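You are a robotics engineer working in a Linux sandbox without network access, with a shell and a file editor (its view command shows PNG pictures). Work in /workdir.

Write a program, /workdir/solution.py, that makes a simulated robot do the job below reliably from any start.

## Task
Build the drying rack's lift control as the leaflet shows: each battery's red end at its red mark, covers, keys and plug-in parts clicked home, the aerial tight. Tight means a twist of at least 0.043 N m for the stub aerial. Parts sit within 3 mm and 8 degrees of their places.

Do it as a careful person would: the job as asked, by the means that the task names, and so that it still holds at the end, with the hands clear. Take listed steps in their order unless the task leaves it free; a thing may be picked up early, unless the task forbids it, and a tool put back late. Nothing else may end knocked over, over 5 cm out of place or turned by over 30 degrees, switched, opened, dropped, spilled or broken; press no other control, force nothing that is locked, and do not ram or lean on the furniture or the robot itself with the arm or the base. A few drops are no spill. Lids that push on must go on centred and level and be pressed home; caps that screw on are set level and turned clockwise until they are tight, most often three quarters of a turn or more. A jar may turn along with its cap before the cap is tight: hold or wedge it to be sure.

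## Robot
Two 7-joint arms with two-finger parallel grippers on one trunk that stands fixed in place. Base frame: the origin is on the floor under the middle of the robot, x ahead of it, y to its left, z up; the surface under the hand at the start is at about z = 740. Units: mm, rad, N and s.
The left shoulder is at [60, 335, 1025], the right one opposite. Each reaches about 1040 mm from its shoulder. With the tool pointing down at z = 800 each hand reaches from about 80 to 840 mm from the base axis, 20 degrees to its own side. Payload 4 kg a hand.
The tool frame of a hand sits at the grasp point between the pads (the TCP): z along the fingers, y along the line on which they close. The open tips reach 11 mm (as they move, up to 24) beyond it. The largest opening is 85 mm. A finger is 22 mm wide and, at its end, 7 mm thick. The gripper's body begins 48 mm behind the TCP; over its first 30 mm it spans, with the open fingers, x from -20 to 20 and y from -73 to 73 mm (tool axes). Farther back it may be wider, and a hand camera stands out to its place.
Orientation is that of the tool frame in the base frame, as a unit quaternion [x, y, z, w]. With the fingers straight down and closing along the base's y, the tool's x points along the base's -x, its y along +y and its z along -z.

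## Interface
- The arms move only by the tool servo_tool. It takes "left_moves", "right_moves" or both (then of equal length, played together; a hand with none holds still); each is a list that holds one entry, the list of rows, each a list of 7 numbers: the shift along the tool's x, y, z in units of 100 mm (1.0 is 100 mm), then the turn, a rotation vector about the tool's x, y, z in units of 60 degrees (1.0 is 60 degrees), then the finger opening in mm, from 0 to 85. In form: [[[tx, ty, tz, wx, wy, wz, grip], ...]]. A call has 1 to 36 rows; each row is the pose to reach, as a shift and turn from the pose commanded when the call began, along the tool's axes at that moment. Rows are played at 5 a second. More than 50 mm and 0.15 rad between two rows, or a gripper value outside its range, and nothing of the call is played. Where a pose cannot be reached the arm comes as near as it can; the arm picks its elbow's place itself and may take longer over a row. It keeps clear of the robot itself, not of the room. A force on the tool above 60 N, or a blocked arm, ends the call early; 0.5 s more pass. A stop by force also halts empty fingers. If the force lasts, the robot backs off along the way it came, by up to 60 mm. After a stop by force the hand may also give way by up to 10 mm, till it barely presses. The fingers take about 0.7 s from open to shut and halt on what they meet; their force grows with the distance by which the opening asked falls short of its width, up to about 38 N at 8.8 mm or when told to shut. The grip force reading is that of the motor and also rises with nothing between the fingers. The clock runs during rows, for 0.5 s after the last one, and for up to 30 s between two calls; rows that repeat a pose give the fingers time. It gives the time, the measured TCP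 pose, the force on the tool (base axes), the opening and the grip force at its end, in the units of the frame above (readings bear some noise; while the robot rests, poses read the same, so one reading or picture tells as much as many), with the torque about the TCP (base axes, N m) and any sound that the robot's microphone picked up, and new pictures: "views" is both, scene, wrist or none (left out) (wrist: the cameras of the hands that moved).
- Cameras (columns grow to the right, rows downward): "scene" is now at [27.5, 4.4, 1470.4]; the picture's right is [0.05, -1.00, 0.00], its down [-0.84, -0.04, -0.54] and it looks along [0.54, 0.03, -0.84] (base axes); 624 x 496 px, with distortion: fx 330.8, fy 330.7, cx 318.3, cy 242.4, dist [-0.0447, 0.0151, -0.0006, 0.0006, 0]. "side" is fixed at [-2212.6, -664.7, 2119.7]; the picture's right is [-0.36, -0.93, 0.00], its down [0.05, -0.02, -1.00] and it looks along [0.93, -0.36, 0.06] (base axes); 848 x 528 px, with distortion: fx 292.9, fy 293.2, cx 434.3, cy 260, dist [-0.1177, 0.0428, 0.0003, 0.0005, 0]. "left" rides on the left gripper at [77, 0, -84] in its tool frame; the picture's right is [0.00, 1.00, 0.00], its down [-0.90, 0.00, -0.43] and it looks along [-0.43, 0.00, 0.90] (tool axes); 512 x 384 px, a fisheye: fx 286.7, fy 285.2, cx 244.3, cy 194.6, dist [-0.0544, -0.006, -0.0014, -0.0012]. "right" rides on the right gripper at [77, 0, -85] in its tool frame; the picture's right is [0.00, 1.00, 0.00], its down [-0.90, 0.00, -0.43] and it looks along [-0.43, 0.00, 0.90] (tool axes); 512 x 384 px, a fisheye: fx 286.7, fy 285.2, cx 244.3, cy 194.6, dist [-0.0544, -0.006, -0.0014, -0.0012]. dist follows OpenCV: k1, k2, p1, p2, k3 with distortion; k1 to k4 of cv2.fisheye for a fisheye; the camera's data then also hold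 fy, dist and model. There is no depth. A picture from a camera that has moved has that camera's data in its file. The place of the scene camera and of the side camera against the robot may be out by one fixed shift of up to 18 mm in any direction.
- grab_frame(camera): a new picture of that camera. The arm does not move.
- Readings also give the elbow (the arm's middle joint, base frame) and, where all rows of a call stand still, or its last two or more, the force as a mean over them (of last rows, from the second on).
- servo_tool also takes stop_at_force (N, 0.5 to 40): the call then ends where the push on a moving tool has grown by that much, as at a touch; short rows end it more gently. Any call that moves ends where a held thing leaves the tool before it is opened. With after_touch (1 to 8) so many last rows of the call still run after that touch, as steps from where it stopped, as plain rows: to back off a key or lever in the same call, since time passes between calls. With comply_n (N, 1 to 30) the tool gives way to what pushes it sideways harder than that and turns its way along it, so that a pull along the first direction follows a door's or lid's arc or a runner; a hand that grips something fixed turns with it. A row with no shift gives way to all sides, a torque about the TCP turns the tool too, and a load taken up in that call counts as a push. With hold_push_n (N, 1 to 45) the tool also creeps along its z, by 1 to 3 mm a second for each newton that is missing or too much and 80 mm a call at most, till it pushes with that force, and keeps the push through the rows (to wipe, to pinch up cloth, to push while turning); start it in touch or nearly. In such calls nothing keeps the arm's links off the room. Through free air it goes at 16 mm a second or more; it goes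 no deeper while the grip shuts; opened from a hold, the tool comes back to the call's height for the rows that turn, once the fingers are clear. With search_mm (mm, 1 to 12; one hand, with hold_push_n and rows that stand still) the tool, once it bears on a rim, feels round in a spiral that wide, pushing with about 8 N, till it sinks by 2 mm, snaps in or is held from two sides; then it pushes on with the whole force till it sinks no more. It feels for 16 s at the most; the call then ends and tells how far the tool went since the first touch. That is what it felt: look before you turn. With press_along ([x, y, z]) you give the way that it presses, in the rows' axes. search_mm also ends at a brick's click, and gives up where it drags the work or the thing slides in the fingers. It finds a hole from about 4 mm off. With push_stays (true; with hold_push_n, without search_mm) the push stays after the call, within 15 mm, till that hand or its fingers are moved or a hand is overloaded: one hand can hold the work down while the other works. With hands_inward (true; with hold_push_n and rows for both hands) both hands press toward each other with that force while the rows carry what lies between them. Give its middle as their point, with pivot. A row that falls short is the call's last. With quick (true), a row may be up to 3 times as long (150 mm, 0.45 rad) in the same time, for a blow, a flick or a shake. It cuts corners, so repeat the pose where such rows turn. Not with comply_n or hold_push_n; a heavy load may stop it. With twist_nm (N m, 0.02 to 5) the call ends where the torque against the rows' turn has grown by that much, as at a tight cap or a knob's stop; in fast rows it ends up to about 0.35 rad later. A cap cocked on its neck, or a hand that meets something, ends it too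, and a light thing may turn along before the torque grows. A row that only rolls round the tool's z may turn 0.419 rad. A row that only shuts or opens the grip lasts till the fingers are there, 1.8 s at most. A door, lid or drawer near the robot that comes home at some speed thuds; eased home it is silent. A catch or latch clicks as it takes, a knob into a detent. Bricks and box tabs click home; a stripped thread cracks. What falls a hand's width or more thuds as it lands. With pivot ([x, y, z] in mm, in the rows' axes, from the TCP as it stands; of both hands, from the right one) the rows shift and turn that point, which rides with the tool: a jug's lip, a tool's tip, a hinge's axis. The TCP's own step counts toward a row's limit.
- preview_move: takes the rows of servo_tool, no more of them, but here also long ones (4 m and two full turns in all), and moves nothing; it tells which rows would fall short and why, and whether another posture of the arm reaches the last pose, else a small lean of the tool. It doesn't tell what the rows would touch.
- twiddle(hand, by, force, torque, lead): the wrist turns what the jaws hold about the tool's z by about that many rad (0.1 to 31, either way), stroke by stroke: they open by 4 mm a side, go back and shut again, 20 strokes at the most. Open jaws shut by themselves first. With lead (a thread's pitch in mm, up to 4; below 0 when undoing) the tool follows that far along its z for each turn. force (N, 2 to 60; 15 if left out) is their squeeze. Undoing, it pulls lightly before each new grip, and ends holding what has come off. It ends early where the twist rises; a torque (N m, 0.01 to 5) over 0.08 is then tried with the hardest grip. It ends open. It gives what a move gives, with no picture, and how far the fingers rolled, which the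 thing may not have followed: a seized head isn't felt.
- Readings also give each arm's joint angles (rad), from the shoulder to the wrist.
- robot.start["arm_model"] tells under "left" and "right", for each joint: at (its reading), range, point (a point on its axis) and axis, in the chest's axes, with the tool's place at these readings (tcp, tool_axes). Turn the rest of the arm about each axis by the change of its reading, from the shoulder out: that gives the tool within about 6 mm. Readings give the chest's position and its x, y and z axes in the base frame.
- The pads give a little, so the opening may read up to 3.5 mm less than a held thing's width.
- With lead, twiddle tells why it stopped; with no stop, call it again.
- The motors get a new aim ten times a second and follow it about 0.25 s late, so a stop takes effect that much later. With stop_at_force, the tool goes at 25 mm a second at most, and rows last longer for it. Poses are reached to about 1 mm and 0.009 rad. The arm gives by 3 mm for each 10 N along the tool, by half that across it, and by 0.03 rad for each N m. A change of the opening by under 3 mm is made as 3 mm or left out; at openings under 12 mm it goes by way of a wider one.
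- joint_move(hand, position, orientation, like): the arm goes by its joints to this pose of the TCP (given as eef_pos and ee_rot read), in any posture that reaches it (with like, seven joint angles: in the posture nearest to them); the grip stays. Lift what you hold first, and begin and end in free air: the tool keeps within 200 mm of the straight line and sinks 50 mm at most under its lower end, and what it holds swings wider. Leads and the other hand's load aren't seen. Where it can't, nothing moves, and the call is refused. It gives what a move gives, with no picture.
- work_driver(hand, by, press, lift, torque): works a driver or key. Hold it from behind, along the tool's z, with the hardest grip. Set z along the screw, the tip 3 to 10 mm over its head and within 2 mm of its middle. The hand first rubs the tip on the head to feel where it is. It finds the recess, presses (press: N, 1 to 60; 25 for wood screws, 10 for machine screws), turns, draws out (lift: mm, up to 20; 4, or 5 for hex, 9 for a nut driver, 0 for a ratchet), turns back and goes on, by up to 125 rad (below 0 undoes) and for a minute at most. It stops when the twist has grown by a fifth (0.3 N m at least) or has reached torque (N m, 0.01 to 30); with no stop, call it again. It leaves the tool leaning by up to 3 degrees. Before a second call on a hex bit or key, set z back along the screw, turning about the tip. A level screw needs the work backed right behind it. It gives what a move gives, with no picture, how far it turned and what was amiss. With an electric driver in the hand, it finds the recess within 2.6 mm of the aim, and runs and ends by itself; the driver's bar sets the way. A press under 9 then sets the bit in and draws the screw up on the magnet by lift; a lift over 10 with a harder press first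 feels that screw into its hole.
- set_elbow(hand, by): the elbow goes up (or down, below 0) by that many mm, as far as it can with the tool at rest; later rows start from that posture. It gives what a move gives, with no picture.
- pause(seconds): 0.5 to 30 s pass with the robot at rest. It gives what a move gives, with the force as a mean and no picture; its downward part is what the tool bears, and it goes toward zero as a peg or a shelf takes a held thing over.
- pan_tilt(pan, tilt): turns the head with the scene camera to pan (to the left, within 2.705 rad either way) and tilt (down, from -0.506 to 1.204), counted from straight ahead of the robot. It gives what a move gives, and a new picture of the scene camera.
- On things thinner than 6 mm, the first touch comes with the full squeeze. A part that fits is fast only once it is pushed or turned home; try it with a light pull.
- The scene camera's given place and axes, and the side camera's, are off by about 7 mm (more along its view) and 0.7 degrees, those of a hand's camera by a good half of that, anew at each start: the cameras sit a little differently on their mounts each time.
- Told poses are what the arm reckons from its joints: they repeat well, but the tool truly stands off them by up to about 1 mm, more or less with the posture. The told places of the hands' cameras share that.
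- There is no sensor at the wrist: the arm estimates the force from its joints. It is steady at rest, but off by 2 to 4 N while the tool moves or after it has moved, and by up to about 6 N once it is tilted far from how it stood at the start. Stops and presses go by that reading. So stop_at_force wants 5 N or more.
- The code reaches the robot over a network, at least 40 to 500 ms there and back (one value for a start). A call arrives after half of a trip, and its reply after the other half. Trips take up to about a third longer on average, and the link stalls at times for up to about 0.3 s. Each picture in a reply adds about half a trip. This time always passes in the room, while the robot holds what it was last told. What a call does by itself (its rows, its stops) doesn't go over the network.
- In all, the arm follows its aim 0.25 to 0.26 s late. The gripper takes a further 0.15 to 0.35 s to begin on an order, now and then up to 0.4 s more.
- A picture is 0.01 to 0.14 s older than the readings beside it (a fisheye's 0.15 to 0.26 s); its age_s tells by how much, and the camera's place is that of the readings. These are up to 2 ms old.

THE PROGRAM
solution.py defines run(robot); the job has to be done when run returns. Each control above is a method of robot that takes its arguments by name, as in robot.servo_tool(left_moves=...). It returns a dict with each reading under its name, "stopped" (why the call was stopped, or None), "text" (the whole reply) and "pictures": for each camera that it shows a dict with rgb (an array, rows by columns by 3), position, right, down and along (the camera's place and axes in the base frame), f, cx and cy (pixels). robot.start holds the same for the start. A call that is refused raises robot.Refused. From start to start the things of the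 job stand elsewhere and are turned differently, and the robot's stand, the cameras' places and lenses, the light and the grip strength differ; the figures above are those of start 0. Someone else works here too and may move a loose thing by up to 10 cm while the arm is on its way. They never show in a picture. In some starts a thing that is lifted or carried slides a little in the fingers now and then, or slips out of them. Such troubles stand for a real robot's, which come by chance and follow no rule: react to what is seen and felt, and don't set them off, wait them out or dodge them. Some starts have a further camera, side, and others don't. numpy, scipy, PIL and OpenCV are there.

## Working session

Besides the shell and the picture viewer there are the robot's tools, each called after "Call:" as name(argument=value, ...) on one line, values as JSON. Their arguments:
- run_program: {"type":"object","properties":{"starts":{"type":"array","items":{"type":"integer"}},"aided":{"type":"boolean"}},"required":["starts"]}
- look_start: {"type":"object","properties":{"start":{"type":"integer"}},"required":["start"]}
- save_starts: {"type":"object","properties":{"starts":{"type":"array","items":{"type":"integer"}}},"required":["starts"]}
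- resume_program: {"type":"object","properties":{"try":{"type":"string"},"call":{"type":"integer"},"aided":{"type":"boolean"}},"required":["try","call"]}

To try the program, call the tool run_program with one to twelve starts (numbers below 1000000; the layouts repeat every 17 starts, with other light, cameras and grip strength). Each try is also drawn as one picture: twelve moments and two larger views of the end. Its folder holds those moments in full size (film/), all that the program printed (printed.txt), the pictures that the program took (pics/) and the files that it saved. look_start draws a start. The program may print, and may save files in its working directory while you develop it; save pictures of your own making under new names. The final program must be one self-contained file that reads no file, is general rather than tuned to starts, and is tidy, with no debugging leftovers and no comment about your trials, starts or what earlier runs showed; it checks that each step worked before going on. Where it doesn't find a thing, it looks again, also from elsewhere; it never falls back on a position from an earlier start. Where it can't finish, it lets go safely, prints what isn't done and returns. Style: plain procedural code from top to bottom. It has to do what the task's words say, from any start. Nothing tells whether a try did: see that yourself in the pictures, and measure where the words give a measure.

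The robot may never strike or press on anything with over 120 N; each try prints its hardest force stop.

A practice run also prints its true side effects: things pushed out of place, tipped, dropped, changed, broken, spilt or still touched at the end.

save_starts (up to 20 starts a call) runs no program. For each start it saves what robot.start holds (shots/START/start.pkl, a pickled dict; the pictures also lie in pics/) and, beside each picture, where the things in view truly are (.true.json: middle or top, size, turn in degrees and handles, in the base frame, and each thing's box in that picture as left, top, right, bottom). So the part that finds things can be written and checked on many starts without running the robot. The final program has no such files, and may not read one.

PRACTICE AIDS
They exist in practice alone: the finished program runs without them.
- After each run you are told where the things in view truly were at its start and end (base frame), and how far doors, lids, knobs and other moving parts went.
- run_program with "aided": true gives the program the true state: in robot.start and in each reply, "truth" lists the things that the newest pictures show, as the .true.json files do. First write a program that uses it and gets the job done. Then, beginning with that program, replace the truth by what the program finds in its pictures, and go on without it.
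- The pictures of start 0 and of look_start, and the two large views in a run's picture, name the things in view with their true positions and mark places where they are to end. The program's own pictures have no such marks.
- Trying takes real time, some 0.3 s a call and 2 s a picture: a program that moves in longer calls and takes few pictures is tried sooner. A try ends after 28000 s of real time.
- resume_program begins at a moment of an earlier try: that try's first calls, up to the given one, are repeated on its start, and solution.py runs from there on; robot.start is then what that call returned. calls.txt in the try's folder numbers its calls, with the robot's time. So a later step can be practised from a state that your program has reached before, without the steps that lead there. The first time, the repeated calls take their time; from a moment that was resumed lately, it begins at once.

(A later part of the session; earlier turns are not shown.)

Call:
run_program(starts=[112,121,124,125,126,127,128,130,131,132,133,134], aided=true)

```text
start 112: the program ran to its end; ended at 1751 s after 746 calls; force stops 0; side effects: none; picture: runs/050_start112/film.png
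truly, at the start (base frame, mm): control back shell middle [627.0, 145.0, 748.0], turned -43.0 degrees; battery middle [459.0, 279.0, 750.0], turned -52.0 degrees; battery middle [463.0, 344.0, 747.0], turned 172.0 degrees; circuit board middle [411.0, 196.0, 761.0], turned 134.0 degrees; radio module middle [374.0, 135.0, 745.0], turned -88.0 degrees; buzzer middle [546.0, 246.0, 745.0], turned -121.0 degrees; control face plate middle [532.0, -4.0, 749.0], turned -40.0 degrees; battery cover middle [714.0, 5.0, 749.0], turned 67.0 degrees; dimmer wheel middle [707.0, -134.0, 747.0], turned -152.0 degrees; stub aerial middle [616.0, -118.0, 748.0], turned -153.0 degrees; green key cap middle [609.0, 52.0, 748.0], turned 160.0 degrees; blue key cap middle [670.0, -193.0, 748.0], turned -59.0 degrees; yellow key cap middle [526.0, 109.0, 748.0], turned 88.0 degrees; control leaflet middle [710.0, 243.0, 887.0], turned -44.0 degrees; battery rest middle [495.0, 270.0, 743.0], turned -48.0 degrees; board rest middle [414.0, 216.0, 744.0], turned -45.0 degrees
truly, at the end (base frame, mm): control back shell middle [632.0, 144.0, 748.0], turned -45.0 degrees; circuit board middle [657.0, 119.0, 763.0], turned -45.0 degrees; control face plate middle [657.0, 120.0, 759.0], turned -45.0 degrees; battery cover middle [586.0, 190.0, 759.0], turned 135.0 degrees; dimmer wheel middle [699.0, 95.0, 776.0], turned -25.0 degrees; green key cap middle [623.0, 137.0, 769.0], turned 45.0 degrees; red key cap middle [640.0, 120.0, 769.0], turned -45.0 degrees; blue key cap middle [657.0, 103.0, 769.0], turned 45.0 degrees; yellow key cap middle [674.0, 86.0, 769.0], turned -45.0 degrees; board rest middle [414.0, 216.0, 744.0], turned -45.0 degrees; battery rest middle [495.0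, 270.0, 743.0], turned -48.0 degrees; control leaflet middle [710.0, 243.0, 887.0], turned -44.0 degrees
Trying again, as the wheel is not where it was.
The lift control is built.
calls 746 clock 1751.1 cpu 107

start 121: the program ran to its end; ended at 1559 s after 687 calls; force stops 0; side effects: none; picture: runs/050_start121/film.png
truly, at the start (base frame, mm): control back shell middle [535.0, -33.0, 748.0], turned -47.0 degrees; battery middle [381.0, 192.0, 747.0], turned 88.0 degrees; battery middle [513.0, 86.0, 747.0], turned -31.0 degrees; circuit board middle [365.0, -42.0, 753.0], turned -118.0 degrees; radio module middle [226.0, 34.0, 745.0], turned -9.0 degrees; buzzer middle [289.0, 120.0, 745.0], turned -54.0 degrees; control face plate middle [459.0, -147.0, 749.0], turned 170.0 degrees; battery cover middle [700.0, -112.0, 749.0], turned -49.0 degrees; dimmer wheel middle [624.0, -332.0, 747.0], turned -146.0 degrees; stub aerial middle [677.0, -185.0, 748.0], turned 107.0 degrees; green key cap middle [616.0, -6.0, 748.0], turned 53.0 degrees; blue key cap middle [460.0, 84.0, 748.0], turned -130.0 degrees; yellow key cap middle [618.0, -197.0, 748.0], turned -9.0 degrees; control leaflet middle [618.0, 131.0, 887.0], turned -45.0 degrees; large gear middle [697.0, -301.0, 744.0], turned -45.0 degrees; battery rest middle [408.0, 154.0, 743.0], turned -45.0 degrees
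truly, at the end (base frame, mm): control back shell middle [541.0, -33.0, 748.0], turned -47.0 degrees; circuit board middle [565.0, -59.0, 763.0], turned -47.0 degrees; control face plate middle [565.0, -59.0, 759.0], turned -47.0 degrees; battery cover middle [497.0, 15.0, 759.0], turned -47.0 degrees; dimmer wheel middle [606.0, -85.0, 776.0], turned -116.0 degrees; stub aerial middle [547.0, -21.0, 792.0], turned -27.0 degrees; green key cap middle [532.0, -41.0, 769.0], turned -47.0 degrees; red key cap middle [548.0, -58.0, 769.0], turned 43.0 degrees; blue key cap middle [565.0, -76.0, 769.0], turned 132.0 degrees; yellow key cap middle [581.0, -94.0, 769.0], turned -138.0 degrees; battery rest middle [408.0, 154.0, 743.0], turned -45.0 degrees; board rest middle [343.0, 74.0, 744.0], turned -45.0 degrees; control leaflet middle [618.0, 131.0, 887.0], turned -45.0 degrees; guide roller middle [721.0, -403.0, 753.0], turned -45.0 degrees
The lift control is built.
calls 687 clock 1558.7 cpu 94

start 124: the program ran to its end; ended at 1460 s after 635 calls; force stops 0; side effects: none; picture: runs/050_start124/film.png
truly, at the start (base frame, mm): control back shell middle [552.0, -4.0, 748.0], turned -31.0 degrees; battery middle [378.0, 130.0, 751.0], turned -41.0 degrees; battery middle [469.0, 122.0, 747.0], turned 118.0 degrees; circuit board middle [272.0, 48.0, 758.0], turned 46.0 degrees; radio module middle [385.0, 225.0, 745.0], turned -140.0 degrees; buzzer middle [423.0, -42.0, 745.0], turned -94.0 degrees; control face plate middle [451.0, -112.0, 749.0], turned -129.0 degrees; battery cover middle [681.0, -147.0, 749.0], turned 86.0 degrees; dimmer wheel middle [549.0, -115.0, 747.0], turned 45.0 degrees; stub aerial middle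 [561.0, -188.0, 748.0], turned -142.0 degrees; green key cap middle [533.0, -264.0, 748.0], turned 75.0 degrees; red key cap middle [382.0, -63.0, 748.0], turned -39.0 degrees; blue key cap middle [649.0, -229.0, 748.0], turned 147.0 degrees; yellow key cap middle [423.0, 16.0, 748.0], turned -30.0 degrees; control leaflet middle [636.0, 120.0, 887.0], turned -45.0 degrees; guide roller middle [721.0, -403.0, 753.0], turned -45.0 degrees
truly, at the end (base frame, mm): control back shell middle [553.0, -1.0, 748.0], turned -33.0 degrees; battery middle [505.0, 45.0, 755.0], turned -32.0 degrees; battery middle [491.0, 23.0, 755.0], turned 148.0 degrees; circuit board middle [582.0, -20.0, 763.0], turned -33.0 degrees; radio module middle [582.0, -5.0, 758.0], turned -33.0 degrees; buzzer middle [606.0, -21.0, 758.0], turned 131.0 degrees; control face plate middle [582.0, -20.0, 759.0], turned -33.0 degrees; battery cover middle [498.0, 34.0, 759.0], turned -33.0 degrees; dimmer wheel middle [628.0, -35.0, 776.0], turned 132.0 degrees; stub aerial middle [555.0, 12.0, 792.0], turned -112.0 degrees; green key cap middle [545.0, -10.0, 769.0], turned -123.0 degrees; red key cap middle [566.0, -23.0, 769.0], turned 57.0 degrees; blue key cap middle [586.0, -36.0, 769.0], turned 147.0 degrees; yellow key cap middle [606.0, -49.0, 769.0], turned -124.0 degrees; battery rest middle [394.0, 148.0, 743.0], turned -40.0 degrees; board rest middle [343.0, 74.0, 744.0], turned -45.0 degrees
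Trying again, as the fingers missed the battery.
The lift control is built.
calls 635 clock 1459.5 cpu 110

start 125: the program ran to its end; ended at 1804 s after 822 calls; force stops 0; side effects: none; picture: runs/050_start125/film.png
truly, at the start (base frame, mm): control back shell middle [598.0, 60.0, 748.0], turned -45.0 degrees; battery middle [454.0, 218.0, 751.0], turned -46.0 degrees; battery middle [518.0, 181.0, 747.0], turned 118.0 degrees; circuit board middle [400.0, 132.0, 758.0], turned 63.0 degrees; radio module middle [327.0, 68.0, 745.0], turned -74.0 degrees; buzzer middle [580.0, 160.0, 745.0], turned 20.0 degrees; control face plate middle [503.0, 36.0, 749.0], turned -44.0 degrees; battery cover middle [706.0, -51.0, 749.0], turned 114.0 degrees; dimmer wheel middle [555.0, -56.0, 747.0], turned 165.0 degrees; stub aerial middle [655.0, -123.0, 748.0], turned 35.0 degrees; green key cap middle [456.0, -57.0, 748.0], turned -68.0 degrees; red key cap middle [671.0, -201.0, 748.0], turned 21.0 degrees; blue key cap middle [587.0, -86.0, 748.0], turned 28.0 degrees; yellow key cap middle [686.0, -261.0, 748.0], turned 28.0 degrees; battery rest middle [470.0, 234.0, 743.0], turned -46.0 degrees; control leaflet middle [710.0, 178.0, 887.0], turned -46.0 degrees
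truly, at the end (base frame, mm): control back shell middle [607.0, 60.0, 748.0], turned -47.0 degrees; circuit board middle [631.0, 34.0, 763.0], turned -47.0 degrees; control face plate middle [631.0, 34.0, 759.0], turned -47.0 degrees; battery cover middle [563.0, 108.0, 759.0], turned 133.0 degrees; dimmer wheel middle [672.0, 7.0, 776.0], turned 65.0 degrees; stub aerial middle [613.0, 71.0, 792.0], turned 71.0 degrees; green key cap middle [598.0, 52.0, 769.0], turned 43.0 degrees; red key cap middle [615.0, 35.0, 769.0], turned -47.0 degrees; blue key cap middle [631.0, 17.0, 769.0], turned -47.0 degrees; yellow key cap middle [647.0, -1.0, 769.0], turned 133.0 degrees; battery rest middle [469.0, 234.0, 743.0], turned -46.0 degrees; board rest middle [415.0, 144.0, 744.0], turned -45.0 degrees; control leaflet middle [710.0, 178.0, 887.0], turned -46.0 degrees
Trying again, as the fingers met something at the board.
The lift control is built.
calls 822 clock 1804.3 cpu 114

start 126: the program ran to its end; ended at 2009 s after 888 calls; force stops 0; side effects: none; picture: runs/050_start126/film.png
truly, at the start (base frame, mm): control back shell middle [584.0, 133.0, 748.0], turned 136.0 degrees; battery middle [412.0, 246.0, 747.0], turned -117.0 degrees; battery middle [490.0, 248.0, 751.0], turned -42.0 degrees; circuit board middle [388.0, 116.0, 759.0], turned 133.0 degrees; radio module middle [344.0, 47.0, 745.0], turned -111.0 degrees; buzzer middle [497.0, 36.0, 745.0], turned -63.0 degrees; control face plate middle [560.0, -37.0, 749.0], turned -57.0 degrees; battery cover middle [715.0, -45.0, 749.0], turned -142.0 degrees; dimmer wheel middle [420.0, 6.0, 747.0], turned -140.0 degrees; stub aerial middle [654.0, -177.0, 748.0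], turned -110.0 degrees; green key cap middle [677.0, 10.0, 748.0], turned 168.0 degrees; red key cap middle [434.0, -45.0, 748.0], turned -73.0 degrees; blue key cap middle [620.0, -114.0, 748.0], turned -46.0 degrees; yellow key cap middle [695.0, -145.0, 748.0], turned -81.0 degrees; battery rest middle [475.0, 231.0, 743.0], turned -42.0 degrees; control leaflet middle [710.0, 169.0, 887.0], turned -44.0 degrees
truly, at the end (base frame, mm): control back shell middle [590.0, 135.0, 748.0], turned 132.0 degrees; circuit board middle [567.0, 161.0, 763.0], turned 132.0 degrees; control face plate middle [567.0, 161.0, 759.0], turned 132.0 degrees; battery cover middle [633.0, 86.0, 759.0], turned -48.0 degrees; stub aerial middle [584.0, 123.0, 792.0], turned 6.0 degrees; green key cap middle [600.0, 142.0, 769.0], turned -48.0 degrees; red key cap middle [583.0, 159.0, 769.0], turned 42.0 degrees; blue key cap middle [567.0, 177.0, 769.0], turned -48.0 degrees; yellow key cap middle [551.0, 195.0, 769.0], turned -138.0 degrees; battery rest middle [475.0, 231.0, 743.0], turned -42.0 degrees; board rest middle [414.0, 146.0, 744.0], turned -45.0 degrees; control leaflet middle [710.0, 169.0, 887.0], turned -44.0 degrees
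Trying again, as the battery slipped out.
Trying again, as the board slipped out.
Trying again, as the fingers missed the board.
The lift control is built.
calls 888 clock 2009.0 cpu 202

start 127: the program ran to its end; ended at 1619 s after 695 calls; force stops 0; side effects: none; picture: runs/050_start127/film.png
truly, at the start (base frame, mm): control back shell middle [633.0, 25.0, 748.0], turned -45.0 degrees; battery middle [473.0, 199.0, 750.0], turned 154.0 degrees; battery middle [567.0, 178.0, 749.0], turned 145.0 degrees; circuit board middle [435.0, 4.0, 759.0], turned 135.0 degrees; buzzer middle [657.0, 100.0, 745.0], turned 18.0 degrees; control face plate middle [565.0, -83.0, 749.0], turned 57.0 degrees; battery cover middle [759.0, -74.0, 749.0], turned 27.0 degrees; dimmer wheel middle [629.0, -249.0, 747.0], turned 52.0 degrees; stub aerial middle [829.0, -124.0, 748.0], turned 130.0 degrees; green key cap middle [730.0, -178.0, 748.0], turned -153.0 degrees; red key cap middle [638.0, -119.0, 748.0], turned 138.0 degrees; blue key cap middle [531.0, 5.0, 748.0], turned -17.0 degrees; yellow key cap middle [806.0, -174.0, 748.0], turned 107.0 degrees; board rest middle [449.0, 110.0, 744.0], turned -45.0 degrees; battery rest middle [518.0, 191.0, 743.0], turned -50.0 degrees; control leaflet middle [726.0, 165.0, 887.0], turned -46.0 degrees
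truly, at the end (base frame, mm): control back shell middle [639.0, 28.0, 748.0], turned -45.0 degrees; battery middle [601.0, 83.0, 755.0], turned -45.0 degrees; battery middle [583.0, 65.0, 756.0], turned 136.0 degrees; circuit board middle [663.0, 3.0, 763.0], turned -45.0 degrees; control face plate middle [663.0, 4.0, 759.0], turned -45.0 degrees; battery cover middle [592.0, 74.0, 759.0], turned 135.0 degrees; yellow key cap middle [681.0, -31.0, 769.0], turned 45.0 degrees; battery rest middle [518.0, 191.0, 743.0], turned -50.0 degrees; board rest middle [449.0, 110.0, 744.0], turned -45.0 degrees; control leaflet middle [726.0, 165.0, 887.0], turned -46.0 degrees
Trying again, as the board slipped out.
The lift control is built.
calls 695 clock 1619.3 cpu 125

start 128: the program ran to its end; ended at 1364 s after 490 calls; force stops 0; side effects: none; picture: runs/050_start128/film.png
truly, at the start (base frame, mm): control back shell middle [633.0, 166.0, 748.0], turned -45.0 degrees; battery middle [496.0, 306.0, 751.0], turned -27.0 degrees; battery middle [516.0, 346.0, 751.0], turned -27.0 degrees; circuit board middle [385.0, 233.0, 759.0], turned -115.0 degrees; radio module middle [608.0, 282.0, 745.0], turned -33.0 degrees; buzzer middle [722.0, 185.0, 745.0], turned -68.0 degrees; control face plate middle [518.0, 102.0, 749.0], turned 119.0 degrees; battery cover middle [795.0, 67.0, 749.0], turned -136.0 degrees; dimmer wheel middle [734.0, -61.0, 747.0], turned 112.0 degrees; stub aerial middle [635.0, -18.0, 748.0], turned 110.0 degrees; green key cap middle [665.0, -105.0, 748.0], turned -65.0 degrees; red key cap middle [660.0, 234.0, 748.0], turned -44.0 degrees; blue key cap middle [747.0, -191.0, 748.0], turned 143.0 degrees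; yellow key cap middle [721.0, 54.0, 748.0], turned -131.0 degrees; board rest middle [442.0, 240.0, 744.0], turned -45.0 degrees; battery rest middle [506.0, 326.0, 743.0], turned -27.0 degrees
truly, at the end (base frame, mm): control back shell middle [637.0, 167.0, 748.0], turned -49.0 degrees; circuit board middle [661.0, 140.0, 763.0], turned -49.0 degrees; control face plate middle [660.0, 140.0, 759.0], turned -49.0 degrees; battery cover middle [595.0, 216.0, 759.0], turned -49.0 degrees; dimmer wheel middle [701.0, 113.0, 776.0], turned 152.0 degrees; stub aerial middle [644.0, 178.0, 792.0], turned 130.0 degrees; green key cap middle [628.0, 159.0, 769.0], turned -138.0 degrees; red key cap middle [644.0, 141.0, 769.0], turned 131.0 degrees; blue key cap middle [660.0, 123.0, 769.0], turned -49.0 degrees; yellow key cap middle [676.0, 105.0, 769.0], turned 41.0 degrees; board rest middle [443.0, 240.0, 744.0], turned -45.0 degrees; battery rest middle [506.0, 327.0, 743.0], turned -27.0 degrees; control leaflet middle [749.0, 282.0, 887.0], turned -45.0 degrees
The lift control is built.
calls 490 clock 1363.5 cpu 84

start 130: the program ran to its end; ended at 1565 s after 717 calls; force stops 0; side effects: none; picture: runs/050_start130/film.png
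truly, at the start (base frame, mm): control back shell middle [547.0, -41.0, 748.0], turned -51.0 degrees; battery middle [390.0, 141.0, 747.0], turned -139.0 degrees; battery middle [485.0, 218.0, 747.0], turned 39.0 degrees; circuit board middle [328.0, 37.0, 759.0], turned 57.0 degrees; radio module middle [366.0, -59.0, 745.0], turned -119.0 degrees; buzzer middle [567.0, -189.0, 745.0], turned 33.0 degrees; control face plate middle [457.0, -103.0, 749.0], turned 141.0 degrees; battery cover middle [687.0, -204.0, 749.0], turned 131.0 degrees; dimmer wheel middle [610.0, -333.0, 747.0], turned -106.0 degrees; stub aerial middle [586.0, -240.0, 748.0], turned 118.0 degrees; green key cap middle [374.0, -130.0, 748.0], turned -158.0 degrees; red key cap middle [650.0, -130.0, 748.0], turned -51.0 degrees; blue key cap middle [611.0, -168.0, 748.0], turned -109.0 degrees; yellow key cap middle [673.0, -56.0, 748.0], turned 56.0 degrees; battery rest middle [444.0, 118.0, 743.0], turned -45.0 degrees; control leaflet middle [678.0, 70.0, 887.0], turned -45.0 degrees
truly, at the end (base frame, mm): control back shell middle [551.0, -40.0, 748.0], turned -51.0 degrees; circuit board middle [573.0, -68.0, 763.0], turned -51.0 degrees; control face plate middle [573.0, -68.0, 759.0], turned -51.0 degrees; battery cover middle [510.0, 10.0, 759.0], turned -51.0 degrees; dimmer wheel middle [612.0, -97.0, 776.0], turned -21.0 degrees; stub aerial middle [558.0, -29.0, 792.0], turned -76.0 degrees; green key cap middle [542.0, -47.0, 769.0], turned 39.0 degrees; red key cap middle [557.0, -66.0, 769.0], turned 39.0 degrees; blue key cap middle [572.0, -84.0, 769.0], turned -141.0 degrees; yellow key cap middle [587.0, -103.0, 769.0], turned -51.0 degrees; battery rest middle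 [444.0, 118.0, 743.0], turned -45.0 degrees; board rest middle [382.0, 30.0, 744.0], turned -37.0 degrees; large gear middle [732.0, -336.0, 744.0], turned -45.0 degrees; guide roller middle [757.0, -438.0, 753.0], turned -45.0 degrees
Trying again, as the fingers missed the battery.
The lift control is built.
calls 717 clock 1565.4 cpu 112

start 131: the program ran to its end; ended at 1488 s after 658 calls; force stops 0; side effects: none; picture: runs/050_start131/film.png
truly, at the start (base frame, mm): control back shell middle [672.0, 44.0, 748.0], turned -39.0 degrees; battery middle [530.0, 245.0, 747.0], turned -130.0 degrees; battery middle [641.0, 202.0, 747.0], turned 110.0 degrees; circuit board middle [428.0, 102.0, 760.0], turned 91.0 degrees; radio module middle [712.0, 113.0, 745.0], turned -140.0 degrees; buzzer middle [559.0, 295.0, 745.0], turned 160.0 degrees; control face plate middle [538.0, 7.0, 749.0], turned 180.0 degrees; battery cover middle [782.0, -87.0, 749.0], turned -35.0 degrees; dimmer wheel middle [739.0, -191.0, 747.0], turned 19.0 degrees; stub aerial middle [696.0, -131.0, 748.0], turned 148.0 degrees; green key cap middle [618.0, -71.0, 748.0], turned -146.0 degrees; red key cap middle [671.0, -180.0, 748.0], turned -104.0 degrees; blue key cap middle [741.0, -267.0, 748.0], turned 85.0 degrees; yellow key cap middle [656.0, -96.0, 748.0], turned -58.0 degrees; battery rest middle [573.0, 187.0, 743.0], turned -47.0 degrees; board rest middle [451.0, 138.0, 744.0], turned -45.0 degrees
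truly, at the end (base frame, mm): control back shell middle [679.0, 42.0, 748.0], turned -41.0 degrees; circuit board middle [706.0, 19.0, 763.0], turned -40.0 degrees; control face plate middle [706.0, 19.0, 759.0], turned -41.0 degrees; battery cover middle [630.0, 85.0, 759.0], turned -40.0 degrees; dimmer wheel middle [750.0, -2.0, 776.0], turned 104.0 degrees; stub aerial middle [684.0, 54.0, 792.0], turned 99.0 degrees; green key cap middle [672.0, 33.0, 769.0], turned 49.0 degrees; red key cap middle [690.0, 18.0, 769.0], turned -40.0 degrees; blue key cap middle [708.0, 2.0, 769.0], turned 50.0 degrees; yellow key cap middle [726.0, -13.0, 769.0], turned -131.0 degrees; board rest middle [449.0, 138.0, 744.0], turned -45.0 degrees; battery rest middle [573.0, 187.0, 743.0], turned -47.0 degrees
The lift control is built.
calls 658 clock 1487.5 cpu 87

start 132: the program ran to its end; ended at 1862 s after 872 calls; force stops 0; side effects: none; picture: runs/050_start132/film.png
truly, at the start (base frame, mm): control back shell middle [562.0, 95.0, 748.0], turned -45.0 degrees; battery middle [382.0, 262.0, 747.0], turned -19.0 degrees; battery middle [490.0, 228.0, 747.0], turned -31.0 degrees; circuit board middle [374.0, 67.0, 758.0], turned -60.0 degrees; radio module middle [324.0, 119.0, 745.0], turned -47.0 degrees; buzzer middle [544.0, 211.0, 745.0], turned -136.0 degrees; control face plate middle [510.0, -55.0, 749.0], turned -50.0 degrees; battery cover middle [683.0, -11.0, 749.0], turned -134.0 degrees; dimmer wheel middle [630.0, -51.0, 747.0], turned -33.0 degrees; stub aerial middle [640.0, -124.0, 748.0], turned -148.0 degrees; green key cap middle [706.0, -252.0, 748.0], turned 29.0 degrees; red key cap middle [645.0, -258.0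, 748.0], turned -141.0 degrees; blue key cap middle [850.0, -33.0, 748.0], turned -131.0 degrees; yellow key cap middle [544.0, 24.0, 748.0], turned -138.0 degrees; control leaflet middle [678.0, 211.0, 887.0], turned -45.0 degrees; battery rest middle [444.0, 260.0, 743.0], turned -44.0 degrees
truly, at the end (base frame, mm): control back shell middle [569.0, 98.0, 748.0], turned -47.0 degrees; circuit board middle [593.0, 72.0, 763.0], turned -47.0 degrees; control face plate middle [593.0, 73.0, 759.0], turned -48.0 degrees; battery cover middle [525.0, 146.0, 759.0], turned 133.0 degrees; dimmer wheel middle [634.0, 46.0, 776.0], turned -97.0 degrees; green key cap middle [560.0, 91.0, 769.0], turned -137.0 degrees; red key cap middle [576.0, 73.0, 769.0], turned -138.0 degrees; blue key cap middle [593.0, 56.0, 769.0], turned -47.0 degrees; yellow key cap middle [609.0, 38.0, 769.0], turned 43.0 degrees; battery rest middle [444.0, 260.0, 743.0], turned -44.0 degrees; control leaflet middle [678.0, 211.0, 887.0], turned -45.0 degrees
Trying again, as the fingers missed the battery.
The lift control is built.
calls 872 clock 1862.0 cpu 121

start 133: the program ran to its end; ended at 1619 s after 713 calls; force stops 0; side effects: none; picture: runs/050_start133/film.png
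truly, at the start (base frame, mm): control back shell middle [562.0, 25.0, 748.0], turned -45.0 degrees; battery middle [383.0, 210.0, 747.0], turned 61.0 degrees; battery middle [471.0, 210.0, 750.0], turned 140.0 degrees; circuit board middle [371.0, 72.0, 762.0], turned -64.0 degrees; radio module middle [349.0, 51.0, 745.0], turned 8.0 degrees; buzzer middle [337.0, 7.0, 745.0], turned -52.0 degrees; control face plate middle [507.0, -78.0, 749.0], turned 90.0 degrees; battery cover middle [728.0, -74.0, 749.0], turned -73.0 degrees; dimmer wheel middle [644.0, -156.0, 747.0], turned 95.0 degrees; stub aerial middle [596.0, -195.0, 748.0], turned -142.0 degrees; green key cap middle [667.0, -194.0, 748.0], turned -45.0 degrees; red key cap middle [367.0, -26.0, 748.0], turned 129.0 degrees; blue key cap middle [442.0, 145.0, 748.0], turned -93.0 degrees; yellow key cap middle [650.0, 39.0, 748.0], turned 81.0 degrees; board rest middle [378.0, 110.0, 744.0], turned -45.0 degrees; battery rest middle [468.0, 248.0, 743.0], turned -55.0 degrees
truly, at the end (base frame, mm): control back shell middle [569.0, 26.0, 748.0], turned -47.0 degrees; circuit board middle [593.0, 1.0, 763.0], turned -47.0 degrees; control face plate middle [593.0, 1.0, 759.0], turned -47.0 degrees; battery cover middle [524.0, 74.0, 759.0], turned -47.0 degrees; dimmer wheel middle [634.0, -25.0, 776.0], turned -134.0 degrees; green key cap middle [560.0, 19.0, 769.0], turned -47.0 degrees; red key cap middle [576.0, 1.0, 769.0], turned 43.0 degrees; blue key cap middle [593.0, -16.0, 769.0], turned -47.0 degrees; yellow key cap middle [609.0, -34.0, 769.0], turned -137.0 degrees; battery rest middle [467.0, 247.0, 743.0], turned -55.0 degrees; board rest middle [375.0, 107.0, 744.0],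 turned -45.0 degrees; control leaflet middle [708.0, 119.0, 887.0], turned -44.0 degrees
Trying again, as the radio is not to be seen.
The lift control is built.
calls 713 clock 1618.5 cpu 107

start 134: the program ran to its end; ended at 1688 s after 707 calls; force stops 0; side effects: none; picture: runs/050_start134/film.png
truly, at the start (base frame, mm): control back shell middle [662.0, 51.0, 748.0], turned 144.0 degrees; battery middle [476.0, 198.0, 751.0], turned -43.0 degrees; battery middle [561.0, 308.0, 747.0], turned -60.0 degrees; circuit board middle [422.0, 108.0, 761.0], turned 140.0 degrees; radio module middle [379.0, 57.0, 745.0], turned 167.0 degrees; buzzer middle [547.0, 148.0, 745.0], turned -160.0 degrees; control face plate middle [564.0, -114.0, 749.0], turned -45.0 degrees; battery cover middle [754.0, -101.0, 749.0], turned -45.0 degrees; dimmer wheel middle [764.0, -180.0, 747.0], turned 139.0 degrees; stub aerial middle [645.0, -53.0, 748.0], turned 108.0 degrees; green key cap middle [691.0, -198.0, 748.0], turned -180.0 degrees; red key cap middle [711.0, -290.0, 748.0], turned -173.0 degrees; blue key cap middle [589.0, -22.0, 748.0], turned -105.0 degrees; yellow key cap middle [705.0, -135.0, 748.0], turned -132.0 degrees; battery rest middle [491.0, 214.0, 743.0], turned -43.0 degrees; board rest middle [445.0, 111.0, 744.0], turned -50.0 degrees
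truly, at the end (base frame, mm): control back shell middle [669.0, 53.0, 748.0], turned 142.0 degrees; circuit board middle [642.0, 74.0, 763.0], turned 142.0 degrees; control face plate middle [642.0, 74.0, 759.0], turned 142.0 degrees; battery cover middle [721.0, 13.0, 759.0], turned -38.0 degrees; dimmer wheel middle [597.0, 93.0, 776.0], turned -124.0 degrees; stub aerial middle [666.0, 40.0, 792.0], turned 171.0 degrees; green key cap middle [677.0, 61.0, 769.0], turned 143.0 degrees; red key cap middle [659.0, 76.0, 769.0], turned -38.0 degrees; blue key cap middle [640.0, 91.0, 769.0], turned -38.0 degrees; yellow key cap middle [621.0, 105.0, 769.0], turned -38.0 degrees; battery rest middle [492.0, 214.0, 743.0], turned -44.0 degrees; board rest middle [445.0, 111.0, 744.0], turned -50.0 degrees
The lift control is built.
calls 707 clock 1687.7 cpu 88
```

```bash
cd /workdir; python3 dev/final.py; wc solution.py; python3 -c "import ast;ast.parse(open('solution.py').read())"; grep -n "#D\|open(\|imwrite\|truth" solution.py | head
```

```text
1705 lines 80107 chars
unused top: ['run']
S: {}
['absent', 'aim', 'clicks', 'clutter', 'desk', 'ends', 'failed', 'foot', 'grip', 'hand', 'handled', 'held', 'leaflets', 'load', 'mount', 'reply', 'rests', 'robot', 'shell', 'table', 'taken', 'tall', 'things', 'tint', 'todo', 'tool', 'wall']
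 1705 11293 80107 solution.py
```

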